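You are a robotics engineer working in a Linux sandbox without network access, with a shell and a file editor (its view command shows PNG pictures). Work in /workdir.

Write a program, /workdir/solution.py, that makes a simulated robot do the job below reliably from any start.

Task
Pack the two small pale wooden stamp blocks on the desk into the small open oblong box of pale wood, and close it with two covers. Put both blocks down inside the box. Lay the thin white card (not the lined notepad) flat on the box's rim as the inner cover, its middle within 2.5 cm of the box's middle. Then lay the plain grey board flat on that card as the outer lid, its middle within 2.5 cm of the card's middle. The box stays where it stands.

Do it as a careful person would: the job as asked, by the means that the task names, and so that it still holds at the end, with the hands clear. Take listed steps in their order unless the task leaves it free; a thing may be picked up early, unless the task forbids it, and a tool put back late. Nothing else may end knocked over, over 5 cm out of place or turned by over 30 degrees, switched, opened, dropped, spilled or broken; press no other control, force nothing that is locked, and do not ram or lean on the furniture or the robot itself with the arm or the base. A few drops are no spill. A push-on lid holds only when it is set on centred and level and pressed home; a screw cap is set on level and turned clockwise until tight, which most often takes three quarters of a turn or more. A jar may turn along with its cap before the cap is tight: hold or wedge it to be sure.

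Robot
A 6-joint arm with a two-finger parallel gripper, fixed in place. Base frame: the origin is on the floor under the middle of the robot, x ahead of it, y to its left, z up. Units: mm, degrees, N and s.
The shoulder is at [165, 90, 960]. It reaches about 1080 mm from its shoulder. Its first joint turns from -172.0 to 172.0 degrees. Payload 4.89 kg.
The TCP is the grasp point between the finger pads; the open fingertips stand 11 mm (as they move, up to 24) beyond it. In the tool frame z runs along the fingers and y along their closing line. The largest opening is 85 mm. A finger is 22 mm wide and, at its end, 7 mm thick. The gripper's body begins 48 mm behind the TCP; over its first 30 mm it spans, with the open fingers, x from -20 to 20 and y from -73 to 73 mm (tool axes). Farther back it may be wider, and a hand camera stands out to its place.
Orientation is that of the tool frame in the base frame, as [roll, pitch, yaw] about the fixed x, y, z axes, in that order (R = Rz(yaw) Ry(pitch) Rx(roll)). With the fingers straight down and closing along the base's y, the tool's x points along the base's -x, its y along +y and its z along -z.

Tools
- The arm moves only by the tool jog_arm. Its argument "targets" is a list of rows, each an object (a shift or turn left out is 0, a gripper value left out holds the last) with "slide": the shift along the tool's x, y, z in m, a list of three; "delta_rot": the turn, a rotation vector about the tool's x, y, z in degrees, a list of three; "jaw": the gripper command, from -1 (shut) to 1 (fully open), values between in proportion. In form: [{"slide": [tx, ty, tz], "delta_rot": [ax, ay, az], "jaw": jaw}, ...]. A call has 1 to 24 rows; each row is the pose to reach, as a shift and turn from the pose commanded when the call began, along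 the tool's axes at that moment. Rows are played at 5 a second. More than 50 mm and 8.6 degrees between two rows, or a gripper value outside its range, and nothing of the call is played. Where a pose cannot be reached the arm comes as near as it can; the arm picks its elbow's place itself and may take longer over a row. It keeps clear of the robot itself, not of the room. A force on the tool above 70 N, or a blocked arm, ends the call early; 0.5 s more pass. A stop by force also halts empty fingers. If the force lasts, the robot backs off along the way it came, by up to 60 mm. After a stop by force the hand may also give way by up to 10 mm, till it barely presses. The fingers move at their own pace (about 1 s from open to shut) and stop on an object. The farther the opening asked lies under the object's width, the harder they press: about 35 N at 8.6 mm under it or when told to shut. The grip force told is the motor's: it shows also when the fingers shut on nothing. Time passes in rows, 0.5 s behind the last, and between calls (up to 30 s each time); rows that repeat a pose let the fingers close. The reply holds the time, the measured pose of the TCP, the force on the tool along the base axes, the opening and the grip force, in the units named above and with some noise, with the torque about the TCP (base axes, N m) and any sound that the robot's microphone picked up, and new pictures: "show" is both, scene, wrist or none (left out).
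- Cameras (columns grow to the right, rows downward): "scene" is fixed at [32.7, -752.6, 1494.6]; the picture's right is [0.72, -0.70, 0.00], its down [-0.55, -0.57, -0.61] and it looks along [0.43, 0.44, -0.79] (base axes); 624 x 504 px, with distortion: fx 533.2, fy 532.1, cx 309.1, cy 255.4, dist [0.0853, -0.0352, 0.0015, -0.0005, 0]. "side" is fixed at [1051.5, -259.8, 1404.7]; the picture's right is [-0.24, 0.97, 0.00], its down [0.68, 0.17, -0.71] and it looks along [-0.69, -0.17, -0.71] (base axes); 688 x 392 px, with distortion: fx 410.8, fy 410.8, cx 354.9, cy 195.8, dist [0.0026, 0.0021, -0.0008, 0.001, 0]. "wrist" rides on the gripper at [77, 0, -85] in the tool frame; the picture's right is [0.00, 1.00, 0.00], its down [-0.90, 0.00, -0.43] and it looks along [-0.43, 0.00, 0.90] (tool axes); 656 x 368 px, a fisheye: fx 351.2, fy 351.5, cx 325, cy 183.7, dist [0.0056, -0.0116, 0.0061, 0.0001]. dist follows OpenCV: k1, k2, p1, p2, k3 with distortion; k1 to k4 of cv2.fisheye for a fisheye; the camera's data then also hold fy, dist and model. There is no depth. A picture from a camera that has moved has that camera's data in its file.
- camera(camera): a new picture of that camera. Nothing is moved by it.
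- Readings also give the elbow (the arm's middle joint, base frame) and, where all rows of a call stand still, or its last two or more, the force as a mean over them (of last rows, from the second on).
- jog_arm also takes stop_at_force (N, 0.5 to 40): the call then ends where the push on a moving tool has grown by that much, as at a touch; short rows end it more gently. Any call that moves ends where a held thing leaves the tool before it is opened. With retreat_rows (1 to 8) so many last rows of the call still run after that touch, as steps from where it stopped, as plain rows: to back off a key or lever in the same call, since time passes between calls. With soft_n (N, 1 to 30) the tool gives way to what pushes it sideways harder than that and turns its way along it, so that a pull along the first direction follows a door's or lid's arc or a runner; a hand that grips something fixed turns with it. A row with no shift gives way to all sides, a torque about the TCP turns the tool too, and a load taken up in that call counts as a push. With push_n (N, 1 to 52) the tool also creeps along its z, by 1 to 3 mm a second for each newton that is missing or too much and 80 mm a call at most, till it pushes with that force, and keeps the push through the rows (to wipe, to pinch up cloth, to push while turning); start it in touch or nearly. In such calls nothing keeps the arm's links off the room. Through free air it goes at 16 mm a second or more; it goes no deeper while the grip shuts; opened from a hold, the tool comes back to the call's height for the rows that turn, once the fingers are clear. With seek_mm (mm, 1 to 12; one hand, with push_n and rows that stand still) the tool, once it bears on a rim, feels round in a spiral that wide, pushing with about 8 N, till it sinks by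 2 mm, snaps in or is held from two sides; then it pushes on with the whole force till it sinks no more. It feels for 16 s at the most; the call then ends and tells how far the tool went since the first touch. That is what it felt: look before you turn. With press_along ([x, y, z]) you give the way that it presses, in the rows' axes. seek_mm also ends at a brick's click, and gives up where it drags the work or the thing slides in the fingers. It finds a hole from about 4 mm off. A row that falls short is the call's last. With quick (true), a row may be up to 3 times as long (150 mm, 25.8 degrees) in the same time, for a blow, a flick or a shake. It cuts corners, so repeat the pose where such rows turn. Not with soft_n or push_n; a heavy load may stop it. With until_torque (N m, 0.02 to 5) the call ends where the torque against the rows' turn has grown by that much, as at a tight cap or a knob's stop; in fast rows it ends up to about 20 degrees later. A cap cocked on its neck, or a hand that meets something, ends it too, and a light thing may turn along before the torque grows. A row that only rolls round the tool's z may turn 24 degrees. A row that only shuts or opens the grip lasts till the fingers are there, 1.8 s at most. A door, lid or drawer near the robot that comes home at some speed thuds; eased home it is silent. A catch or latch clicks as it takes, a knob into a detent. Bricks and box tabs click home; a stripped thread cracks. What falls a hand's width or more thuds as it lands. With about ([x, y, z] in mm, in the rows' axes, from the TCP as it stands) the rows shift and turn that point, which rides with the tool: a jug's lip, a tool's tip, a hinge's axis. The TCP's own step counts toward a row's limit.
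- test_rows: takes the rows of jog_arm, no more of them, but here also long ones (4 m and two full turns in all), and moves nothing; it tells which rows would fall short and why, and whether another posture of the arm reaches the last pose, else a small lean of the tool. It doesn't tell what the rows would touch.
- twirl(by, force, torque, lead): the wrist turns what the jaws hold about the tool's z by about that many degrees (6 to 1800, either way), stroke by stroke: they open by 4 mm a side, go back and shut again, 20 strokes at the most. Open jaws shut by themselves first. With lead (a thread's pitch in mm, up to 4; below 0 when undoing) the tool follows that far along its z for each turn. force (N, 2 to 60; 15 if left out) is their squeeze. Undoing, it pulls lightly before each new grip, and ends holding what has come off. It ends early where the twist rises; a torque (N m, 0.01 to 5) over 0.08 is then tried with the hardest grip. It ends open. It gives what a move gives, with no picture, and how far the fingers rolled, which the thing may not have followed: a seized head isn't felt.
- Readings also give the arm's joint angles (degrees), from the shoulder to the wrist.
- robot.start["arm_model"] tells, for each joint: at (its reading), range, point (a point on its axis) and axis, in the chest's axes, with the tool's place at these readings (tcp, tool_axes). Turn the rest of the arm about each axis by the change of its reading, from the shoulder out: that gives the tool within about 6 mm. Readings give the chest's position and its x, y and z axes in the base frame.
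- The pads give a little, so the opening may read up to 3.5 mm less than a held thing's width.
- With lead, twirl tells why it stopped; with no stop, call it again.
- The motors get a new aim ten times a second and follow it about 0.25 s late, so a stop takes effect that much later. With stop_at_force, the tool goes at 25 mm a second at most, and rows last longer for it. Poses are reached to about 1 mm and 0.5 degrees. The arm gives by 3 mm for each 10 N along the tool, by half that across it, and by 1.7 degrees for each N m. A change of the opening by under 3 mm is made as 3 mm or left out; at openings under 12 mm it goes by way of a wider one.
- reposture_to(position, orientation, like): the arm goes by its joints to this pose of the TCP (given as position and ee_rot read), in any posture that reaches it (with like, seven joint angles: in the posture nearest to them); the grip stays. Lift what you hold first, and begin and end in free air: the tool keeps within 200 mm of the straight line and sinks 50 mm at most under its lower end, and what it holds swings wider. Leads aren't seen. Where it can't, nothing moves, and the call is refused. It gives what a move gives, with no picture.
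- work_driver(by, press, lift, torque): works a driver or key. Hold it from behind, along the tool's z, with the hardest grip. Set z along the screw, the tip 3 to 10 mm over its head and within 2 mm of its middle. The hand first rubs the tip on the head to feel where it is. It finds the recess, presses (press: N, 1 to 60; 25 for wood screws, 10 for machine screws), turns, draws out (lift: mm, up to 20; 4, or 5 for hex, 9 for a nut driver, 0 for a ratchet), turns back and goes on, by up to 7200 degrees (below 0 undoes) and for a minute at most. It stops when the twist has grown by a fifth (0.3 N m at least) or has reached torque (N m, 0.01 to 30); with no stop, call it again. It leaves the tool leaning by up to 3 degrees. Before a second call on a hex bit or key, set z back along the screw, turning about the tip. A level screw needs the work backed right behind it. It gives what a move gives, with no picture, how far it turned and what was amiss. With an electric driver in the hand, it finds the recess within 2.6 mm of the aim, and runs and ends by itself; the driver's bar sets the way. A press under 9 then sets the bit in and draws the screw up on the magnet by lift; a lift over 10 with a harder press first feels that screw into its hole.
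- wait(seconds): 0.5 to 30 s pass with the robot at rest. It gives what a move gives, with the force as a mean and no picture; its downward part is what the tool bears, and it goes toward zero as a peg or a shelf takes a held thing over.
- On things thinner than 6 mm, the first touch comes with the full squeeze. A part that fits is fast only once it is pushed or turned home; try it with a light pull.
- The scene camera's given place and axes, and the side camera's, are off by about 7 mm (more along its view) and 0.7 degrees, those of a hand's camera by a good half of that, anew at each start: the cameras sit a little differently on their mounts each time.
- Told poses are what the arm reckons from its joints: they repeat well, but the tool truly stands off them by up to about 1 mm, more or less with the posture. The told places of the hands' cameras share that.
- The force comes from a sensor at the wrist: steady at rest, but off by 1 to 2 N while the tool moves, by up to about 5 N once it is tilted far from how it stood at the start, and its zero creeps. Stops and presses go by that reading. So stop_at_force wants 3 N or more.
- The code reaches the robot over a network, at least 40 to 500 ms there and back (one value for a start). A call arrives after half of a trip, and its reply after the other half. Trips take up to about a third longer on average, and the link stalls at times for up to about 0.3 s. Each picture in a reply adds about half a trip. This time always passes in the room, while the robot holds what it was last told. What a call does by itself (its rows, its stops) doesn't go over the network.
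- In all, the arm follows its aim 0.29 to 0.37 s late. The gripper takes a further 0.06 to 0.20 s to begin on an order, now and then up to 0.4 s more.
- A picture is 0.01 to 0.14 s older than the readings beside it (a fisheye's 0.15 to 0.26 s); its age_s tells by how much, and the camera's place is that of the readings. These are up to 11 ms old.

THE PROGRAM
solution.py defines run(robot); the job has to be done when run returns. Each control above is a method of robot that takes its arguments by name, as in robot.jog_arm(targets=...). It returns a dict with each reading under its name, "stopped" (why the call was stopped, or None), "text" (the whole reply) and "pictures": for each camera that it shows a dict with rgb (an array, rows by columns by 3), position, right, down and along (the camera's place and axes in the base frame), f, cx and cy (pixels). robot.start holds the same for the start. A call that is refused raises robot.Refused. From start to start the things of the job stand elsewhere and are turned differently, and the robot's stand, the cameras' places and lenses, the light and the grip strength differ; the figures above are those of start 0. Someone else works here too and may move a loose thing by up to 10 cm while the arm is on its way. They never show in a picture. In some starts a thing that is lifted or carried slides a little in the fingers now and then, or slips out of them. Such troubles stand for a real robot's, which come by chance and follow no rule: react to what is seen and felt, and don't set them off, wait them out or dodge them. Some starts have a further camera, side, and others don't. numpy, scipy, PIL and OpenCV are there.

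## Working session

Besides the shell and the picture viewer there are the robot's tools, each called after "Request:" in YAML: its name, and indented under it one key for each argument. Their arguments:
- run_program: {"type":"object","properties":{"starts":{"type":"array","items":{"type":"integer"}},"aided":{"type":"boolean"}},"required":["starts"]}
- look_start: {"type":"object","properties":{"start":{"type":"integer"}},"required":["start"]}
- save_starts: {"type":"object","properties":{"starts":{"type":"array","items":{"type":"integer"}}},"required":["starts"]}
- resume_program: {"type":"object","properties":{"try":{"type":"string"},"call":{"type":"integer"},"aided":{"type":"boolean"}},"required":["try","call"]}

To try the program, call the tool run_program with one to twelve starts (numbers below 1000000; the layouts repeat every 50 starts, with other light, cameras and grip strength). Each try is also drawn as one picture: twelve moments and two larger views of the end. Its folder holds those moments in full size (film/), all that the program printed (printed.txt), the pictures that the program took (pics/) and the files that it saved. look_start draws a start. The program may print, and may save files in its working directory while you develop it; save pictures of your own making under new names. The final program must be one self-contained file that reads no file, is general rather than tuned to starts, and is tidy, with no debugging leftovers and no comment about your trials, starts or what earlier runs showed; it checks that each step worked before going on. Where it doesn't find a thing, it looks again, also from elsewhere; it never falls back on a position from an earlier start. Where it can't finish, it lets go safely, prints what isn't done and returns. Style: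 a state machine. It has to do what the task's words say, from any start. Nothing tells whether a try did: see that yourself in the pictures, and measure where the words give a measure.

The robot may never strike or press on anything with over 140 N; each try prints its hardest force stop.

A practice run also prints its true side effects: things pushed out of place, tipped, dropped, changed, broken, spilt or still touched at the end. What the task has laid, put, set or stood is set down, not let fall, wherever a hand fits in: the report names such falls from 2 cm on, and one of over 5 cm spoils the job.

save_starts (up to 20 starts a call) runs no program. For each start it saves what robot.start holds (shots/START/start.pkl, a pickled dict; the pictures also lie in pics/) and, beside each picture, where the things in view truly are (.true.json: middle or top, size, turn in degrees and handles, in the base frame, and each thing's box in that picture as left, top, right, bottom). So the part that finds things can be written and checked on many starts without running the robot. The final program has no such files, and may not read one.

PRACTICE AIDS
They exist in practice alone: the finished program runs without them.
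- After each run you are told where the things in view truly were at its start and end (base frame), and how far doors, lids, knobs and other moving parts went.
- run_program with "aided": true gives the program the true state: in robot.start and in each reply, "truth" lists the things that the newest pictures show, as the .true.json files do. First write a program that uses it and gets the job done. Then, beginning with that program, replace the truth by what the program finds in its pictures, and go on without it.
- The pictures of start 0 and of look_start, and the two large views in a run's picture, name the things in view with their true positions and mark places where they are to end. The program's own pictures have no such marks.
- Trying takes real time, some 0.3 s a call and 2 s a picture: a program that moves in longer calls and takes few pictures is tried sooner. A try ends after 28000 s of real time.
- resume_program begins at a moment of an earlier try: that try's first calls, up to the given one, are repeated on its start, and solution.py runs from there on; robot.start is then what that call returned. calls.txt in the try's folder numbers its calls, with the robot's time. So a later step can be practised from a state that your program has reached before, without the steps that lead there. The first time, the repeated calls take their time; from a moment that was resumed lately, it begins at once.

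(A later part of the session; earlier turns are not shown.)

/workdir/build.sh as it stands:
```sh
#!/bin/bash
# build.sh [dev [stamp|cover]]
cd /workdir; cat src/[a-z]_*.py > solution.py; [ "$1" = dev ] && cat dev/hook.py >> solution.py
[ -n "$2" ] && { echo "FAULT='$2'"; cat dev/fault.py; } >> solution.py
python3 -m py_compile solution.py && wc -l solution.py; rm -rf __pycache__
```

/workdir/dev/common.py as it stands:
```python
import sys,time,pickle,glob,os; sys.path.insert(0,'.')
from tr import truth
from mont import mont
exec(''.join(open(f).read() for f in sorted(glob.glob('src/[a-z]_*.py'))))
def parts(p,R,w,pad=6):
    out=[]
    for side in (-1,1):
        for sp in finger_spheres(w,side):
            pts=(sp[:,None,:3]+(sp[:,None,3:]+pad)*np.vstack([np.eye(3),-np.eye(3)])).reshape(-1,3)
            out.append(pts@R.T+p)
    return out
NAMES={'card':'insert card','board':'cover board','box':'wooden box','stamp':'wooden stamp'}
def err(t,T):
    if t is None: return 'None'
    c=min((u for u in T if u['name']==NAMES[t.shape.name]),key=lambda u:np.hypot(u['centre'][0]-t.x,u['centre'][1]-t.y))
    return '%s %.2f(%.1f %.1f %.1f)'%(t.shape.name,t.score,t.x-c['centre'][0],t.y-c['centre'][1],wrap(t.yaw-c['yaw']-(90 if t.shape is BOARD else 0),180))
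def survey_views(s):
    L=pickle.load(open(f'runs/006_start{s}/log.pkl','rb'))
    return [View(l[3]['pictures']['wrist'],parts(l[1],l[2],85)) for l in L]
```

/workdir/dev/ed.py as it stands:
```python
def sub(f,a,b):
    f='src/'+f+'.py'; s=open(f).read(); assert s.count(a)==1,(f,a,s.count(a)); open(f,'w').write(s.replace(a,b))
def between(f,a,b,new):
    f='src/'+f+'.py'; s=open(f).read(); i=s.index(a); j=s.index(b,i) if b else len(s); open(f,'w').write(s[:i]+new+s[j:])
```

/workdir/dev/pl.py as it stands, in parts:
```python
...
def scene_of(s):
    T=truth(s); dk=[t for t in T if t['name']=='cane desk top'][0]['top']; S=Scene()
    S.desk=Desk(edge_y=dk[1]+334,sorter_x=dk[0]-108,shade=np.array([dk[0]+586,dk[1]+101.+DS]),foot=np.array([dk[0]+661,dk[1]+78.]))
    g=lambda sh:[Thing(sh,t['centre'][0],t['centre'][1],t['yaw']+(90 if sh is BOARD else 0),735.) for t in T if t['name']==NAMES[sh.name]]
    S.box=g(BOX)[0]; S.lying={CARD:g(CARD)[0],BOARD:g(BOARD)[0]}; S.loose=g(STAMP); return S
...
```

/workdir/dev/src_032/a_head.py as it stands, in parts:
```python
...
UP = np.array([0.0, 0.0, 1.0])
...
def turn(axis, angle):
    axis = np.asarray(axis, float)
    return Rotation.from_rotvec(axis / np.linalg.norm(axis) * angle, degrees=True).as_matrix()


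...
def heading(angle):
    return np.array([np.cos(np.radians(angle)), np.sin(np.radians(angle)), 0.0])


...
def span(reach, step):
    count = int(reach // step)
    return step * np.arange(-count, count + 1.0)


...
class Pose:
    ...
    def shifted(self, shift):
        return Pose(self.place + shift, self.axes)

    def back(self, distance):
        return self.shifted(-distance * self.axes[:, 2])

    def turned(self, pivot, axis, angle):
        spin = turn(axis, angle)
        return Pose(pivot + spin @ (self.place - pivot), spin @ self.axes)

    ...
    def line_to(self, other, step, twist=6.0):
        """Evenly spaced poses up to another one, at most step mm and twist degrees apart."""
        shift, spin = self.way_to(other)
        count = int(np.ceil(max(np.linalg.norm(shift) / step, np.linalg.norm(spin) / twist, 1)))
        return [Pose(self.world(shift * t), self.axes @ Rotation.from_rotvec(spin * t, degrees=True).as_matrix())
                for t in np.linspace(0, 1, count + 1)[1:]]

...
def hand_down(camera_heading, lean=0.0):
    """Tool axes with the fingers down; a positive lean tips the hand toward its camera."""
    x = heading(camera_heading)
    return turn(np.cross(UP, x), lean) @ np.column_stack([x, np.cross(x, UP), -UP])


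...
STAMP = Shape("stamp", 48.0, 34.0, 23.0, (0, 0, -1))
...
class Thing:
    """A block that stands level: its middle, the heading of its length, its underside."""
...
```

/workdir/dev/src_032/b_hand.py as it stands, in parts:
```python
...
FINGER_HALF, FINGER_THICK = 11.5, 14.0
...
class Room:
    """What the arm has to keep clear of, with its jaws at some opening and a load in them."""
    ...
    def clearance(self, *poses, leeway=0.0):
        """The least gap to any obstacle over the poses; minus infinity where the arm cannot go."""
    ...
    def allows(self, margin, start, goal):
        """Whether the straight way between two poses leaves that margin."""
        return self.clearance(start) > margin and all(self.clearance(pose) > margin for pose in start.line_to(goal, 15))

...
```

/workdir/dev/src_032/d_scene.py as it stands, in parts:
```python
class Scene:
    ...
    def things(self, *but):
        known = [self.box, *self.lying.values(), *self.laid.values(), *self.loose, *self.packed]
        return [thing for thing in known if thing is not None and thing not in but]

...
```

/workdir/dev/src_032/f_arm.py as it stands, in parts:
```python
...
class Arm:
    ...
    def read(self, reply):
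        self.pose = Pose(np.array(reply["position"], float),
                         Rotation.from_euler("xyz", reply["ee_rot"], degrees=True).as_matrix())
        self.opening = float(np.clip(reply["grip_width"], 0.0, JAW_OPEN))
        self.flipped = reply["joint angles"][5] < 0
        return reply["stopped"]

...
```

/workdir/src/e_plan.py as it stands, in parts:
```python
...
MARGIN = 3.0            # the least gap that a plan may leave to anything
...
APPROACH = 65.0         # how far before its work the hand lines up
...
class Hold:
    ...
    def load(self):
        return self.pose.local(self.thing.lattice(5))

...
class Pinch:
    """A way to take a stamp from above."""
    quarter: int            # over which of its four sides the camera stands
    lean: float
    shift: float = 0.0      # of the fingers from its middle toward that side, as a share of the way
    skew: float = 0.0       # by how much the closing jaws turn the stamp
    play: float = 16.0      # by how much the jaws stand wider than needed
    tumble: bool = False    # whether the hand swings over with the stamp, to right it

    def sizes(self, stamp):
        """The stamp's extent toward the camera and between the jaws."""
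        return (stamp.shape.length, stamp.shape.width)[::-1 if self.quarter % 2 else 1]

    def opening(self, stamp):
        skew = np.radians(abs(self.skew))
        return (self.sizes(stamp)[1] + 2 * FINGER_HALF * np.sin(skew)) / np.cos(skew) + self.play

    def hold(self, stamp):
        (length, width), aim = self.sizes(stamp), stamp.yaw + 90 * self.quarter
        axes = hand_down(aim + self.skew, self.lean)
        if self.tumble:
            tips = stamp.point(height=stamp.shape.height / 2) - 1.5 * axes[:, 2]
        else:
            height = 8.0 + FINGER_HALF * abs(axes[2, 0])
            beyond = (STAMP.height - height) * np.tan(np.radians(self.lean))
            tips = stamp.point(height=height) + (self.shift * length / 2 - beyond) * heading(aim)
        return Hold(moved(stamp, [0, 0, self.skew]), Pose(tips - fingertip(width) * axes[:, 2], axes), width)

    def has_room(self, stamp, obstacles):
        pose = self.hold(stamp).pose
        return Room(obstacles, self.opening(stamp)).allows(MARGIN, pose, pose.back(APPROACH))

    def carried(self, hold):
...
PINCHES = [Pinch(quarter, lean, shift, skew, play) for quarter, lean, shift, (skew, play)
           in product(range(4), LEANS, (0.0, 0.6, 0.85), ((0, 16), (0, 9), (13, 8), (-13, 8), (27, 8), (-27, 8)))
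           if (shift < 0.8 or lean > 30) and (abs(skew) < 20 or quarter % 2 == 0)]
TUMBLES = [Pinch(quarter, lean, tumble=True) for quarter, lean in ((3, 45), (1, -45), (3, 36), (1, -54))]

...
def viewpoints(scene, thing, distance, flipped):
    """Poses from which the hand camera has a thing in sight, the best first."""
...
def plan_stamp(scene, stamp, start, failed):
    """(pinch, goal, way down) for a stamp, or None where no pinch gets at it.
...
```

```bash
cd /workdir && export OMP_NUM_THREADS=1; cat > /tmp/u18.py <<'EOF'
exec(open('/workdir/dev/pl.py').read().split('if __na'+'me__')[0])
from multiprocessing import Pool
def job(b):
    S=scene_of(b[0]); st=Thing(STAMP,*b[2:],735.); S.loose[b[1]]=st; t0=time.time(); out=[]
    obs=[S.desk,*S.things(st)]
    for rolls in ((0,),(12,-12),(22,-22)):
        res=[]
        for q,lean,shift,skew,roll in product(range(4),(-80,-75,-70,-64,-56,-45,35,45,52),(0,.4,.8),(0,13,-13,27,-27),rolls):
            p=Pinch(q,lean,shift*np.sign(lean),skew,8); pose=p.hold(st).pose
            pose=pose.turned(pose.place,pose.axes[:,2],roll).shifted(abs(np.sin(np.radians(roll)))*20*UP*abs(np.sin(np.radians(lean))))
            op=p.opening(st)+abs(roll)/4
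            c=Room(obs,op).clearance(pose)
            if c>-3: c=min(c,Room(obs,op).clearance(*pose.line_to(pose.back(APPROACH),15)))
            res.append((round(c,1),q,lean,shift,skew,roll))
        res.sort(reverse=True); out.append(tuple(map(float,res[0])))
    return b[0],np.round(b[2:]),*out
if __name__=='__main__':
    B=[(25,0,614.,-609.,72.)]+[b for b in pickle.load(open('dev/wedged.pkl','rb')) if b[0]!=44]
    with Pool(2) as P:
        for r in P.imap(job,B): print(*r,flush=True)
EOF
time python3 /tmp/u18.py
```

```text
25 [ 614. -609.   72.] (0.2, 1.0, 52.0, 0.4, 13.0, 0.0) (1.9, 3.0, -70.0, 0.8, 27.0, -12.0) (5.0, 1.0, 52.0, 0.8, 27.0, -22.0)
3 [ 738. -567.  146.] (-5.9, 3.0, 35.0, 0.0, 27.0, 0.0) (-1.7, 0.0, 35.0, 0.0, -27.0, 12.0) (-0.5, 3.0, 35.0, 0.0, 13.0, -22.0)
8 [ 630. -600.   82.] (-3.6, 0.0, 45.0, 0.0, 0.0, 0.0) (-5.1, 0.0, 45.0, 0.0, 27.0, 12.0) (1.8, 0.0, 52.0, 0.0, 13.0, 22.0)
15 [ 631. -601. -169.] (2.4, 0.0, 52.0, 0.8, -13.0, 0.0) (5.1, 0.0, 52.0, 0.8, -27.0, -12.0) (6.3, 0.0, 52.0, 0.8, -27.0, -22.0)
20 [ 584. -656.  149.] (2.6, 2.0, -64.0, 0.8, 27.0, 0.0) (6.6, 3.0, -64.0, 0.8, -27.0, -12.0) (7.0, 0.0, 45.0, 0.0, -13.0, 22.0)
20 [ 582. -650.  157.] (5.0, 2.0, -64.0, 0.4, 27.0, 0.0) (5.9, 1.0, 52.0, 0.8, -27.0, 12.0) (5.8, 1.0, 52.0, 0.8, -27.0, -22.0)
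37 [ 691. -638.   25.] (-1.4, 1.0, 52.0, 0.8, 27.0, 0.0) (2.3, 1.0, 52.0, 0.8, 27.0, -12.0) (6.7, 1.0, 45.0, 0.8, 27.0, -22.0)
38 [ 608. -527.   86.] (-3.8, 0.0, 35.0, 0.0, 13.0, 0.0) (-1.1, 0.0, 35.0, 0.0, 27.0, 12.0) (1.6, 0.0, 52.0, 0.0, 27.0, 22.0)
38 [ 597. -542.   82.] (0.8, 1.0, 52.0, 0.8, 27.0, 0.0) (3.1, 1.0, 52.0, 0.0, 27.0, -12.0) (5.8, 1.0, 52.0, 0.8, 27.0, -22.0)
39 [ 622. -586.  -83.] (-2.8, 2.0, 35.0, 0.0, 0.0, 0.0) (0.6, 2.0, 35.0, 0.0, 13.0, 12.0) (6.4, 2.0, 35.0, 0.0, 27.0, 22.0)
47 [ 715. -601.  -87.] (1.2, 3.0, 52.0, 0.8, 27.0, 0.0) (2.4, 3.0, 52.0, 0.8, 13.0, 12.0) (1.8, 1.0, -70.0, 0.8, 27.0, -22.0)
real	0m9.937s
user	0m16.457s
sys	0m0.105s
```

```bash
cd /workdir && export OMP_NUM_THREADS=1 && rm -r src && cp -r dev/src_032 src && sed -i "/^_spyfn('plan_sweep'/d" dev/hook.py && grep -n "plan_stamp" -A22 src/e_plan.py | sed -n 1,30p && cat > /tmp/ed2.py <<'EOF'
exec(open('dev/ed.py').read())
sub('e_plan','''    tumble: bool = False    # whether the hand swings over with the stamp, to right it
''','''    tilt: float = 0.0       # of the line between the jaws, which leans the hand sideways
    tumble: bool = False    # whether the hand swings over with the stamp, to right it
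''')
sub('e_plan','''        skew = np.radians(abs(self.skew))
        return (self.sizes(stamp)[1] + 2 * FINGER_HALF * np.sin(skew)) / np.cos(skew) + self.play
''','''        skew, tilt = np.radians(np.abs([self.skew, self.tilt]))
        return (self.sizes(stamp)[1] + 2 * FINGER_HALF * np.sin(skew)) / np.cos(skew) + 20 * np.sin(tilt) + self.play
''')
sub('e_plan','''        axes = hand_down(aim + self.skew, self.lean)
        if self.tumble:''','''        axes = turn(heading(aim + self.skew), self.tilt) @ hand_down(aim + self.skew, self.lean)
        if self.tumble:''')
sub('e_plan','''            height = 8.0 + FINGER_HALF * abs(axes[2, 0])
''','''            height = max(8.0, 4.5 + (self.opening(stamp) / 2 + 7) * abs(axes[2, 1])) + FINGER_HALF * abs(axes[2, 0])
''')
EOF
python3 /tmp/ed2.py && ./build.sh dev && cat > /tmp/u19.py <<'EOF'
exec(open('/workdir/dev/pl.py').read().split('if __na'+'me__')[0])
from multiprocessing import Pool
def job(b):
    S=scene_of(b[0]); st=Thing(STAMP,*b[2:],735.); S.loose[b[1]]=st; t0=time.time(); out=[]
    obs=[S.desk,*S.things(st)]
    for tilts,leans in (((0,),(-75,-70,-64,-56)),((10,-10),(25,30,35,39,43,46,49,52,55)),((18,-18),(25,30,35,39,43,46,49,52,55)),((10,-10,18,-18),(-75,-70,-64,-56))):
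        res=[]
        for q,lean,shift,skew,tilt in product(range(4),leans,(0,.6,.85),(0,13,-13,27,-27),tilts):
            if abs(skew)>20 and q%2: continue
            p=Pinch(q,lean,shift*np.sign(lean),skew,8,tilt); pose=p.hold(st).pose
            R=Room([replace(S.desk,edge_y=-9999.)]+obs[1:],p.opening(st))
            c=R.clearance(pose)
            if c>-3: c=min(c,R.clearance(*pose.line_to(pose.back(APPROACH),15)))
            if c>-3 and not Room(obs[:1],p.opening(st)).clearance(pose)>min(c,3)-.01: c=-3
            res.append((round(c,1),q,lean,shift,skew,tilt))
        res.sort(reverse=True); out.append('(%g|q%d l%d s%g k%d t%d)'%res[0])
    return b[0],np.round(b[2:]),*out
if __name__=='__main__':
    B=[(25,0,614.,-609.,72.)]+[b for b in pickle.load(open('dev/wedged.pkl','rb')) if b[0]!=44]
    with Pool(2) as P:
        for r in P.imap(job,B): print(*r,flush=True)
EOF
time python3 /tmp/u19.py
```

```text
201:def plan_stamp(scene, stamp, start, failed):
202-    """(pinch, goal, way down) for a stamp: into the box if one pinch serves at both ends, else to a free spot.
203-
204-    A tipped stamp is righted first.  A pinch whose fingers come down where those of
205-    two failed holds did is the last choice.
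206-    """
207-    aside = [spot for spot in free_spots(scene, stamp.xy, [stamp]) if stamp.distance(spot) > 5], STRAIGHT
208-    inside, choices = slots(scene), []
209-    for pinch in PINCHES if stamp.shape is STAMP else PINCHES + TUMBLES:
210-        hold = pinch.hold(stamp)
211-        failures = sum(old.thing.gap_to(stamp) < 10 and old.width == hold.width for old in failed) // 2
212-        cost = abs(pinch.lean) + roll_cost(hold.pose) + 45 * pinch.shift + 3 * abs(pinch.skew) - pinch.play
213-        choices.append((failures, not pinch.tumble, cost, pinch, aside))
214-        if stamp.shape is STAMP and hold.width == STAMP.width and not pinch.skew:
215-            choices += [(failures, False, cost + 100 * rank, pinch, slot) for rank, slot in enumerate(inside)]
216-    for *_, pinch, destination in sorted(choices, key=lambda choice: choice[:3]):
217-        if pinch.has_room(stamp, [scene.desk, *scene.things(stamp)]):
218-            hold, room = pinch.hold(stamp), Room([scene.desk, *scene.things()], pinch.opening(stamp))
219-            set_down = plan_set_down(scene, pinch.carried(hold), *destination)
220-            if set_down and room.route(start, hold.pose.back(APPROACH), scene.desk.inward, 40.0):
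221-                return pinch, *set_down
222-    raise Trouble("the hand cannot get at a stamp")
223-
1914 solution.py
25 [ 614. -609.   72.] (-7.6|q3 l-64 s0.85 k13 t0) (1.1|q1 l52 s0 k13 t-10) (6.9|q2 l55 s0.85 k-27 t18) (4.9|q0 l-70 s0.6 k-27 t-18)
3 [ 738. -567.  146.] (-10.2|q3 l-75 s0 k-13 t0) (-4.9|q0 l35 s0 k-27 t-10) (-2.2|q0 l35 s0 k-27 t-18) (-4.1|q3 l-75 s0.6 k-13 t-18)
8 [ 630. -600.   82.] (-12.6|q3 l-70 s0.85 k13 t0) (-2.1|q0 l46 s0 k0 t-10) (0.2|q0 l46 s0 k0 t-18) (2.2|q3 l-64 s0.85 k13 t-18)
15 [ 631. -601. -169.] (-8.3|q2 l-75 s0.85 k13 t0) (9.9|q0 l52 s0.85 k-27 t10) (17.4|q0 l55 s0.85 k-27 t18) (16.4|q2 l-70 s0.85 k13 t-18)
20 [ 584. -656.  149.] (2.1|q2 l-64 s0.85 k27 t0) (14.2|q1 l52 s0.85 k-13 t10) (22|q1 l52 s0.85 k-13 t18) (19.8|q3 l-64 s0 k-13 t-18)
20 [ 582. -650.  157.] (3.5|q2 l-64 s0.6 k27 t0) (6.4|q0 l46 s0 k27 t-10) (18.4|q1 l52 s0.85 k-13 t18) (5.5|q2 l-64 s0 k27 t10)
37 [ 691. -638.   25.] (-10.2|q2 l-56 s0.85 k27 t0) (4.1|q2 l52 s0.85 k-27 t10) (9|q2 l52 s0.85 k-27 t18) (2.1|q0 l-64 s0.85 k-13 t-18)
38 [ 608. -527.   86.] (-9.4|q3 l-64 s0 k13 t0) (0.5|q0 l35 s0 k13 t-10) (2.6|q0 l35 s0 k27 t-18) (-5.1|q2 l-56 s0 k13 t18)
38 [ 597. -542.   82.] (-3.6|q3 l-56 s0.85 k0 t0) (3.2|q1 l43 s0.6 k0 t-10) (10.9|q2 l55 s0.85 k-27 t18) (12|q0 l-70 s0.85 k-27 t-18)
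39 [ 622. -586.  -83.] (-5|q1 l-56 s0.85 k0 t0) (1.5|q2 l30 s0 k13 t-10) (6.9|q2 l25 s0 k13 t-18) (0.7|q1 l-56 s0.85 k13 t18)
47 [ 715. -601.  -87.] (-4.1|q1 l-70 s0.85 k13 t0) (6|q3 l52 s0.85 k0 t-10) (10.2|q3 l52 s0.85 k-13 t-18) (16.9|q1 l-70 s0.6 k13 t18)
real	0m11.066s
user	0m18.529s
sys	0m0.093s
```

```bash
cd /workdir && export OMP_NUM_THREADS=1 && cat > /tmp/ed3.py <<'EOF'
exec(open('dev/ed.py').read())
sub('e_plan','max(8.0, 4.5 + (self','max(8.0, 3.5 + (self')
sub('e_plan','''TUMBLES = [''','''TILTED = [Pinch(quarter, lean, shift, skew, 7.0, tilt) for quarter, lean, shift, skew, tilt
          in product(range(4), range(25, 59, 3), (0.0, 0.6, 0.85), span(27, 13.5), (13, -13))
          if (shift < 0.8 or lean > 30) and (abs(skew) < 20 or quarter % 2 == 0)]
TUMBLES = [''')
sub('e_plan','''for pinch in PINCHES if stamp.shape is STAMP else PINCHES + TUMBLES:''','''for pinch in PINCHES + (TILTED if stamp.shape is STAMP else TUMBLES):''')
sub('e_plan','''        choices.append((failures, not pinch.tumble, cost, pinch, aside))
        if stamp.shape is STAMP and hold.width == STAMP.width and not pinch.skew:''','''        choices.append((failures, not pinch.tumble, cost + 15 * abs(pinch.tilt), pinch, aside))
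        if stamp.shape is STAMP and hold.width == STAMP.width and not (pinch.skew or pinch.tilt):''')
EOF
python3 /tmp/ed3.py && ./build.sh dev && cat > /tmp/u20.py <<'EOF'
exec(open('/workdir/dev/pl.py').read().split('if __na'+'me__')[0])
from multiprocessing import Pool
def job(b):
    S=scene_of(b[0]); st=Thing(STAMP,*b[2:],735.); S.loose[b[1]]=st; t0=time.time()
    V=viewpoints(S,st,200,False); n=sum(p.has_room(st,[S.desk,*S.things(st)]) for p in TILTED); t0=time.time()
    try: p,g,w=plan_stamp(S,st,V[0],[]); r=str(p)+' -> %s'%np.round([g.x,g.y,g.yaw])
    except Trouble: r='FAIL'
    return b[0],np.round(b[2:]),n,r,'%.1fs'%(time.time()-t0)
if __name__=='__main__':
    B=[(25,0,614.,-609.,72.),(25,0,612.,-610.,72.),(25,0,611.,-609.,78.)]+[b for b in pickle.load(open('dev/wedged.pkl','rb')) if b[0]!=44]
    with Pool(2) as P:
        for r in P.imap(job,B): print(*r,flush=True)
EOF
time python3 /tmp/u20.py
```

```text
1917 solution.py
25 [ 614. -609.   72.] 0 FAIL 1.8s
25 [ 612. -610.   72.] 0 FAIL 1.8s
25 [ 611. -609.   78.] 0 FAIL 1.7s
3 [ 738. -567.  146.] 0 FAIL 1.6s
8 [ 630. -600.   82.] 0 FAIL 1.8s
15 [ 631. -601. -169.] 13 Pinch(quarter=0, lean=52, shift=0.6, skew=np.float64(0.0), play=7.0, tilt=13, tumble=False) -> [ 540. -481.   95.] 1.3s
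20 [ 584. -656.  149.] 33 Pinch(quarter=0, lean=40, shift=0.0, skew=np.float64(0.0), play=7.0, tilt=-13, tumble=False) -> [ 420. -651.   95.] 1.1s
20 [ 582. -650.  157.] 10 Pinch(quarter=0, lean=43, shift=0.0, skew=np.float64(13.5), play=7.0, tilt=-13, tumble=False) -> [ 420. -651.   95.] 1.3s
37 [ 691. -638.   25.] 3 Pinch(quarter=2, lean=52, shift=0.0, skew=np.float64(-27.0), play=7.0, tilt=13, tumble=False) -> [ 600. -531.  -85.] 1.3s
38 [ 608. -527.   86.] 0 FAIL 1.9s
38 [ 597. -542.   82.] 3 Pinch(quarter=1, lean=43, shift=0.6, skew=np.float64(0.0), play=7.0, tilt=-13, tumble=False) -> [ 400. -571.   95.] 1.4s
39 [ 622. -586.  -83.] 3 Pinch(quarter=2, lean=25, shift=0.0, skew=np.float64(0.0), play=7.0, tilt=-13, tumble=False) -> [ 500. -521.  -85.] 1.1s
47 [ 715. -601.  -87.] 9 Pinch(quarter=3, lean=52, shift=0.6, skew=np.float64(0.0), play=7.0, tilt=-13, tumble=False) -> [ 520. -571.  -85.] 1.1s
real	0m14.660s
user	0m26.920s
sys	0m0.109s
```

```bash
cd /workdir && export OMP_NUM_THREADS=1 && cat > /tmp/u21.py <<'EOF'
exec(open('/workdir/dev/pl.py').read().split('if __na'+'me__')[0])
from multiprocessing import Pool
def job(b):
    S=scene_of(b[0]); st=Thing(STAMP,*b[2:],735.); S.loose[b[1]]=st; out=[]
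    obs=[replace(S.desk,edge_y=-9999.),*S.things(st)]
    for tilts in ((13,-13),(16,-16),(19,-19)):
        res=[]
        for q,lean,shift,skew,tilt in product(range(4),range(25,62,3),(0,.6,.85),(0,13,-13,27,-27),tilts):
            p=Pinch(q,lean,shift,skew,7,tilt); pose=p.hold(st).pose; op=p.opening(st)
            if 3.5+(op+3.5)*np.sin(np.radians(abs(tilt)))>21.5: continue
            R=Room(obs,op); c=R.clearance(pose)
            if c>-3: c=min(c,R.clearance(*pose.line_to(pose.back(APPROACH),15)))
            if c>-3 and not Room([S.desk],op).clearance(pose)>min(c,3)-.01: c=-3
            res.append((round(c,1),q,lean,shift,skew,tilt))
        res.sort(reverse=True); out+=['(%g|q%d l%d s%g k%d t%d)'%r for r in res[:2]]
    return b[0],np.round(b[2:]),*out
if __name__=='__main__':
    B=[(25,0,614.,-609.,72.),(25,0,612.,-610.,72.)]+[b for b in pickle.load(open('dev/wedged.pkl','rb')) if b[0] in (3,8,38)]
    with Pool(2) as P:
        for r in P.imap(job,B): print(*r,flush=True)
EOF
time python3 /tmp/u21.py; cat dev/fault.py
```

```text
25 [ 614. -609.   72.] (1.3|q1 l52 s0 k13 t-13) (0.5|q1 l52 s0.6 k13 t-13) (1.9|q0 l43 s0.6 k13 t-16) (0.9|q0 l40 s0.85 k13 t-16) (-3.1|q0 l37 s0.6 k0 t-19) (-3.4|q0 l43 s0.85 k0 t19)
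25 [ 612. -610.   72.] (2.1|q1 l52 s0 k13 t-13) (1.5|q2 l52 s0.85 k-27 t13) (2.3|q0 l43 s0.6 k13 t-16) (1.6|q0 l40 s0.85 k13 t-16) (-1|q0 l37 s0.6 k0 t-19) (-2.4|q0 l40 s0.6 k0 t-19)
3 [ 738. -567.  146.] (-2.7|q3 l34 s0 k13 t13) (-3|q1 l61 s0.85 k-13 t13) (-3.5|q1 l58 s0 k0 t16) (-5|q1 l55 s0.85 k0 t16) (-5|q0 l43 s0 k0 t-19) (-5.9|q0 l46 s0 k0 t-19)
8 [ 630. -600.   82.] (-2.5|q0 l46 s0 k0 t-13) (-3.6|q0 l46 s0 k27 t-13) (-2.2|q0 l46 s0 k13 t-16) (-2.2|q0 l43 s0 k0 t-16) (1|q0 l43 s0 k0 t-19) (-0.2|q0 l46 s0 k0 t-19)
38 [ 608. -527.   86.] (1.8|q0 l34 s0 k13 t-13) (0.8|q0 l34 s0 k27 t-13) (1.4|q0 l34 s0 k13 t-16) (0.8|q0 l31 s0 k13 t-16) (-3|q0 l25 s0 k0 t-19) (-4.8|q0 l37 s0 k0 t19)
38 [ 597. -542.   82.] (4.1|q1 l43 s0.6 k0 t-13) (3.6|q0 l34 s0.6 k13 t-13) (4.9|q0 l34 s0.6 k13 t-16) (3.9|q1 l43 s0.6 k0 t-16) (2.6|q0 l31 s0 k0 t-19) (1|q0 l34 s0 k0 t-19)

# practice only: let go of the load in mid carry, once
_RNG=np.random.default_rng(); _F={'left':int(_RNG.integers(1,3)),'seen':None}; _follow=Arm.follow
def _faulty(self,poses,opening=None,**o):
    job=_JOB[0]; h=job.hold
    if h and _STATE[0]=={'stamp':'put_stamp','cover':'lay_cover'}[FAULT] and _F['seen'] is not h and len(poses)>3:
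        _F['seen']=h; _F['left']-=1
        if _F['left']==0:
            over=[i for i,p in enumerate(poses) if any(c.distance(np.array([*p.place[:2],c.top]))<1 for c in job.scene.lying.values())]
            k=int(_RNG.choice(over)) if over and FAULT=='stamp' else int(_RNG.integers(1,len(poses)))
            k=max(k-1,1); _log('** INJECT',k,len(poses),poses[k].place.round()); print('INJECT',h.thing.shape.name,poses[k].place.round())
            self.play(poses[:k]); self.play(poses[k:k+2],h.width+20)
            if FAULT=='cover': self.move(self.pose.back(22))
            self.grip(0.); raise Trouble('injected slip')
    return _follow(self,poses,opening,**o)
Arm.follow=_faulty
real	0m5.634s
user	0m9.492s
sys	0m0.069s
```

```bash
cd /workdir && export OMP_NUM_THREADS=1 && cat > /tmp/ed4.py <<'EOF'
exec(open('dev/ed.py').read())
sub('e_plan','''        return Room(obstacles, self.opening(stamp)).allows(MARGIN, pose, pose.back(APPROACH))
''','''        return Room(obstacles, self.opening(stamp)).allows(0.5 if self.tilt else MARGIN, pose, pose.back(APPROACH))
''')
sub('e_plan','''span(27, 13.5), (13, -13))''','''(0, 13, -13, 27, -27), (13, -13))''')
EOF
python3 /tmp/ed4.py && ./build.sh dev && python3 /tmp/u20.py
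```

```text
1917 solution.py
25 [ 614. -609.   72.] 2 Pinch(quarter=1, lean=52, shift=0.0, skew=13, play=7.0, tilt=-13, tumble=False) -> [ 540. -481.   95.] 1.5s
25 [ 612. -610.   72.] 6 Pinch(quarter=1, lean=52, shift=0.0, skew=0, play=7.0, tilt=-13, tumble=False) -> [ 540. -481.   95.] 1.2s
25 [ 611. -609.   78.] 12 Pinch(quarter=1, lean=52, shift=0.0, skew=0, play=7.0, tilt=-13, tumble=False) -> [ 540. -481.   95.] 1.5s
3 [ 738. -567.  146.] 0 FAIL 1.6s
8 [ 630. -600.   82.] 0 FAIL 1.9s
15 [ 631. -601. -169.] 17 Pinch(quarter=0, lean=52, shift=0.6, skew=0, play=7.0, tilt=13, tumble=False) -> [ 540. -481.   95.] 1.4s
20 [ 584. -656.  149.] 61 Pinch(quarter=0, lean=40, shift=0.0, skew=0, play=7.0, tilt=-13, tumble=False) -> [ 420. -651.   95.] 1.2s
20 [ 582. -650.  157.] 34 Pinch(quarter=0, lean=40, shift=0.0, skew=0, play=7.0, tilt=-13, tumble=False) -> [ 420. -651.   95.] 1.4s
37 [ 691. -638.   25.] 10 Pinch(quarter=2, lean=52, shift=0.0, skew=-27, play=7.0, tilt=13, tumble=False) -> [ 600. -531.  -85.] 1.4s
38 [ 608. -527.   86.] 2 Pinch(quarter=0, lean=34, shift=0.0, skew=13, play=7.0, tilt=-13, tumble=False) -> [ 400. -571.   95.] 1.4s
38 [ 597. -542.   82.] 13 Pinch(quarter=1, lean=43, shift=0.6, skew=0, play=7.0, tilt=-13, tumble=False) -> [ 400. -571.   95.] 1.5s
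39 [ 622. -586.  -83.] 6 Pinch(quarter=2, lean=25, shift=0.0, skew=0, play=7.0, tilt=-13, tumble=False) -> [ 500. -521.  -85.] 1.2s
47 [ 715. -601.  -87.] 19 Pinch(quarter=3, lean=52, shift=0.6, skew=0, play=7.0, tilt=-13, tumble=False) -> [ 520. -571.  -85.] 1.1s
```

Request:
resume_program:
  try: "033_start225"
  call: 73
  aided: true

```text
start 225: the program ran to its end; ended at 723 s after 188 calls; force stops 0; side effects: none; picture: runs/036_start225/film.png
truly, at the start (base frame, mm): wooden stamp middle [520.0, -574.0, 746.0], turned 67.0 degrees; wooden box middle [658.0, -521.0, 760.0], turned 5.0 degrees; wooden stamp middle [265.0, -462.0, 746.0], turned 117.0 degrees; insert card middle [418.0, -550.0, 735.0], turned 0.0 degrees; cane desk top top [50.0, -745.0, 735.0], turned 0.0 degrees; cover board middle [68.0, -523.0, 737.0], turned 0.0 degrees; file folder middle [-82.0, -594.0, 987.0], turned -3.0 degrees; file folder middle [-98.0, -599.0, 984.0], turned -3.0 degrees; spiral notebook middle [-114.0, -603.0, 977.0], turned -3.0 degrees; sketchbook middle [-130.0, -609.0, 962.0], turned -3.0 degrees; journal middle [-146.0, -609.0, 962.0], turned -3.0 degrees; desk lamp shade middle [636.0, -644.0, 923.0], turned to -0.0 degrees (shut 0.0, open 50.0); planner middle [-172.0, -607.0, 959.0], turned -3.0 degrees
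truly, at the end (base frame, mm): wooden stamp middle [675.0, -521.0, 751.0], turned 95.0 degrees; wooden box middle [658.0, -521.0, 760.0], turned 5.0 degrees; wooden stamp middle [618.0, -526.0, 751.0], turned 94.0 degrees; insert card middle [655.0, -518.0, 785.0], turned 5.0 degrees; cane desk top top [50.0, -745.0, 735.0], turned 0.0 degrees; cover board middle [653.0, -520.0, 788.0], turned 5.0 degrees; desk lamp shade middle [636.0, -644.0, 923.0], turned to -0.0 degrees (shut 0.0, open 50.0)
truly, parts that move: desk lamp shade turns from 0 (shut) to 50 (open) degrees: -0 at the start, -0 to -0 on the way, -0 at the end; desk lamp button slides from 0 (shut) to 2 (open) mm: -0 at the start, -0 to -0 on the way, -0 at the end; keyboard delete key slides from 0 (shut) to 2 (open) mm: -0 at the start, -0 to -0 on the way, -0 at the end; keyboard zero key slides from 0 (shut) to 2 (open) mm: -0 at the start, -0 to -0 on the way, -0 at the end; keyboard dash key slides from 0 (shut) to 2 (open) mm: -0 at the start, -0 to -0 on the way, -0 at the end; keyboard nine key slides from 0 (shut) to 2 (open) mm: -0 at the start, -0 to -0 on the way, -0 at the end; acrylic file sorter drawer slides from 0 (shut) to 150 (open) mm: 0 at the start, 0 to 0 on the way, 0 at the end; keyboard eight key slides from 0 (shut) to 2 (open) mm: -0 at the start, -0 to -0 on the way, -0 at the end
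MAP_DESK: there is no place from which to see the stamp
TAKE_STAMP: the fingers did not close on the stamp
TAKE_STAMP: the fingers did not close on the stamp
Done.
MD R S CB TS R S CB TS R S CB TS PS TS PS CB SC SC TC LC CC SC SC SC SC TC LC CC | t 723 calls 188 pics 48 real 710
```

```bash
cd /workdir && grep -n "== take_stamp" -A22 runs/036_start225/log.txt | cut -c1-200 | grep -v "camera$" | head -130
```

```text
49:== take_stamp call 33 t 316.3
50-   #34 jog n12  t321 p[566.0, -568.9, 835.1] F[-0.7, 0.9, 1.0] w85.1 q[-61, 40, 100, 175, 80, -13] 
52-  recognise stamp stamp@(613,-610,735,y72) s0.91 e(-1.1 -1.4 -0.4)
53-   plan_stamp Pinch(quarter=1, lean=52, shift=0.0, skew=13, play=7.0, tilt=-13, tumble=False)
54-   #36 jog n2  t324 p[566.0, -568.8, 835.1] F[-0.7, 0.8, 0.8] w66.4 q[-61, 40, 100, 175, 80, -13] 
55-   #37 jog n10  t327 p[546.2, -616.8, 808.5] F[-1.2, 0.9, 1.5] w66.4 q[-76, 50, 88, 151, 37, -58] 
57-  confirm stamp True
58-   #39 jog n2  t329 p[558.2, -615.2, 798.5] F[-1.8, 0.9, 1.6] w66.4 q[-75, 52, 87, 152, 38, -57] 
59-   #40 jog n14 {'stop_at_force': 4.0} t332 p[598.2, -612.2, 769.3] F[-1.7, 0.8, 1.6] w66.4 q[-72, 57, 82, 157, 38, -51] 
60-   #41 jog n2  t335 p[597.6, -612.3, 769.5] F[-1.2, 1.5, 4.3] w51.1 q[-72, 57, 82, 157, 38, -52] 
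61-      truth wooden stamp ([614.0, -611.0, 747.0], 73.0, 0)
62-   #42 jog n2  t336 p[597.7, -612.4, 768.7] F[-1.5, 0.4, 1.6] w66.8 q[-72, 57, 82, 157, 38, -52] 
63-      truth wooden stamp ([614.0, -611.0, 746.0], 73.0, 0)
64-!! Trouble('the fingers did not close on the stamp')
65-== recover call 42 t 336.4
66-   #43 jog n15 {'stop_at_force': 15.0} t340 p[546.6, -616.6, 808.9] F[-1.4, 0.9, 1.2] w66.8 q[-76, 50, 88, 150, 38, -58] 
67-== survey call 43 t 340.3
68-   #44 jog n16  t345 p[300.6, -399.4, 1165.0] F[-0.1, -0.1, 0.2] w85.1 q[-75, -6, 92, 86, 89, 14] 
69-   #45 jog n2  t346 p[299.6, -399.4, 1164.9] F[0.3, 0.1, 0.1] w85.1 q[-75, -6, 92, 86, 90, 14] 
71-   #47 jog n8  t349 p[560.6, -439.7, 1110.2] F[-0.3, 0.2, 0.3] w85.1 q[-56, 21, 68, 89, 80, 83] 
--
85:== take_stamp call 56 t 379.6
86-   #57 jog n7  t383 p[611.3, -518.3, 892.0] F[-0.2, -0.1, 0.1] w85.1 q[-48, 37, 86, 142, 105, 39] 
88-  recognise stamp stamp@(611,-610,735,y72) s0.91 e(-2.7 0.6 -0.8)
89-   plan_stamp Pinch(quarter=1, lean=52, shift=0.0, skew=13, play=7.0, tilt=-13, tumble=False)
90-   #59 jog n2  t387 p[611.3, -518.4, 892.1] F[-0.1, -0.1, -0.1] w66.4 q[-48, 37, 86, 141, 105, 39] 
91-   #60 jog n17  t391 p[544.8, -617.7, 808.3] F[-1.4, 1.2, 1.3] w66.4 q[-76, 50, 87, 149, 37, -59] 
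93-  confirm stamp True
94-   #62 jog n2  t393 p[556.4, -615.3, 799.6] F[-1.4, 1.0, 1.6] w66.4 q[-75, 52, 87, 151, 37, -58] 
95-   #63 jog n14 {'stop_at_force': 4.0} t396 p[595.4, -613.3, 769.4] F[-1.5, 1.0, 1.6] w66.4 q[-72, 57, 82, 156, 38, -53] 
96-   #64 jog n2  t399 p[595.3, -613.3, 769.8] F[-1.5, 1.5, 4.1] w50.8 q[-72, 57, 82, 156, 38, -53] 
97-      truth wooden stamp ([614.0, -612.0, 747.0], 75.0, 0)
98-   #65 jog n2  t400 p[595.3, -613.5, 769.0] F[-1.6, 0.5, 1.7] w66.1 q[-72, 57, 82, 156, 38, -53] 
99-      truth wooden stamp ([614.0, -612.0, 746.0], 75.0, 0)
100-!! Trouble('the fingers did not close on the stamp')
101-== recover call 65 t 400.5
102-   #66 jog n14 {'stop_at_force': 15.0} t404 p[545.0, -616.9, 808.9] F[-1.1, 0.9, 1.5] w66.1 q[-76, 50, 88, 150, 37, -59] 
103-== survey call 66 t 404.2
104-   #67 jog n16  t409 p[269.1, -369.7, 1167.0] F[0.5, 0.1, -0.1] w85.1 q[-78, -11, 97, 85, 90, 10] 
105-   #68 jog n2  t410 p[268.4, -368.0, 1164.8] F[0.3, 0.0, -0.1] w85.1 q[-78, -12, 97, 85, 90, 11] 
107-   #70 jog n8  t413 p[528.3, -408.3, 1109.3] F[-0.2, -0.3, 0.1] w85.1 q[-57, 15, 77, 91, 79, 82] 
--
121:== take_stamp call 79 t 441.2
122-   #80 jog n12  t446 p[526.0, -524.0, 869.9] F[-0.2, 0.7, 0.8] w85.1 q[-63, 31, 111, 177, 79, -14] 
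124-  recognise stamp stamp@(613,-613,735,y75) s0.91 e(-1.5 -1.4 -0.1)
125-   plan_stamp Pinch(quarter=1, lean=52, shift=0.0, skew=0, play=7.0, tilt=-13, tumble=False)
126-   #82 jog n2  t449 p[526.0, -524.0, 870.0] F[0.0, 0.5, 0.9] w59.9 q[-63, 31, 111, 177, 79, -14] 
127-   #83 jog n8  t452 p[546.1, -608.8, 806.7] F[-1.1, 1.0, 2.0] w59.9 q[-75, 50, 94, 168, 41, -42] 
129-  confirm stamp True
130-   #85 jog n2  t453 p[558.4, -609.1, 798.7] F[-1.4, 0.9, 2.0] w59.9 q[-74, 52, 92, 170, 41, -41] 
131-   #86 jog n14 {'stop_at_force': 4.0} t457 p[598.3, -612.3, 768.7] F[-1.3, 1.2, 1.7] w59.9 q[-71, 58, 86, 172, 42, -37] 
132-   #87 jog n2  t459 p[598.8, -612.2, 768.9] F[-1.3, 1.0, 1.7] w50.0 q[-71, 58, 86, 173, 42, -37] 
133-      truth wooden stamp ([615.0, -611.0, 747.0], 75.0, 0)
134-   #88 jog n8  t461 p[546.5, -608.3, 807.1] F[-0.8, 0.9, 1.0] w48.8 q[-75, 50, 94, 168, 41, -43] 
135-== put_stamp call 88 t 461.3
136-   #89 jog n9  t464 p[526.9, -486.1, 833.7] F[-1.3, 0.9, 1.2] w48.8 q[-75, 37, 106, 144, 37, -73] 
137-   #90 jog n24 {'stop_at_force': 3.0} t470 p[526.0, -486.0, 776.1] F[-1.1, 1.1, 1.6] w48.8 q[-75, 44, 106, 149, 36, -74] 
138-   #91 jog n5 {'stop_at_force': 3.0} t471 p[526.2, -486.4, 773.3] F[-1.3, 0.7, 2.1] w48.8 q[-75, 44, 106, 149, 36, -74] stopped in row 3: the force on the tool changed by as much a
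139-   #92 jog n2  t473 p[526.2, -486.3, 773.3] F[-1.3, 0.9, 1.6] w53.3 q[-75, 44, 106, 149, 36, -74] 
140-** SLID wooden stamp put_stamp # 92 [2.4 0.2 2. ] ([541.0, -479.0, 746.0], 96.0, 0)
141-   #93 jog n14  t476 p[526.4, -485.4, 833.8] F[-1.3, 1.1, 1.3] w53.3 q[-75, 37, 106, 144, 36, -73] 
142:== take_stamp call 93 t 476.4
143-   #94 jog n13  t481 p[537.2, -478.8, 855.6] F[0.1, 0.2, -0.3] w85.1 q[-56, 33, 90, 124, 90, -11] 
145-  recognise stamp stamp@(538,-480,735,y-84) s1.00 e(-2.6 -1.3 -0.2)
146-   plan_stamp Pinch(quarter=2, lean=14, shift=0.0, skew=0, play=16, tilt=0.0, tumble=False)
147-   #96 jog n2  t484 p[537.2, -478.8, 855.6] F[0.1, 0.1, -0.3] w50.4 q[-56, 33, 90, 124, 90, -11] 
148-   #97 jog n9  t486 p[536.1, -461.8, 831.0] F[0.2, 0.1, 0.1] w50.4 q[-53, 32, 102, 146, 97, 30] 
150-  confirm stamp True
151-   #99 jog n2  t488 p[537.5, -466.1, 817.4] F[-0.1, 0.6, 0.3] w50.4 q[-53, 34, 101, 147, 97, 30] 
152-   #100 jog n14 {'stop_at_force': 4.0} t492 p[537.7, -477.4, 768.2] F[0.4, 0.5, 0.5] w50.4 q[-53, 39, 101, 153, 97, 30] 
153-   #101 jog n2  t494 p[537.8, -477.4, 768.4] F[0.8, 0.3, 0.8] w34.0 q[-53, 39, 101, 153, 97, 30] 
154-      truth wooden stamp ([539.0, -480.0, 747.0], 95.0, 0)
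155-   #102 jog n10  t496 p[535.9, -522.6, 831.2] F[0.2, 0.6, -0.4] w34.0 q[-56, 36, 94, 143, 96, 27] 
156-== put_stamp call 102 t 496.5
157-   #103 jog n10  t499 p[674.0, -518.1, 838.7] F[0.1, 0.3, -0.1] w34.0 q[-47, 47, 72, 131, 98, 36] 
159-      truth wooden stamp ([675.0, -520.0, 816.0], 95.0, 0)
160-  confirm box True
161-   #105 jog n24 {'stop_at_force': 3.0} t506 p[673.9, -517.8, 780.3] F[0.1, 0.2, -0.2] w34.0 q[-47, 51, 73, 136, 98, 36] 
162-   #106 jog n5 {'stop_at_force': 3.0} t508 p[674.2, -518.5, 773.5] F[0.5, -0.1, 0.7] w34.0 q[-47, 52, 73, 137, 98, 37] stopped in row 5: the force on the tool changed by as much a
163-   #107 jog n2  t509 p[674.2, -518.5, 773.5] F[-0.1, 0.1, 0.4] w38.9 q[-47, 52, 73, 137, 98, 37] 
164-   #108 jog n14  t513 p[673.7, -518.2, 838.2] F[0.5, 0.0, -0.2] w38.9 q[-47, 47, 72, 131, 98, 37] 
```

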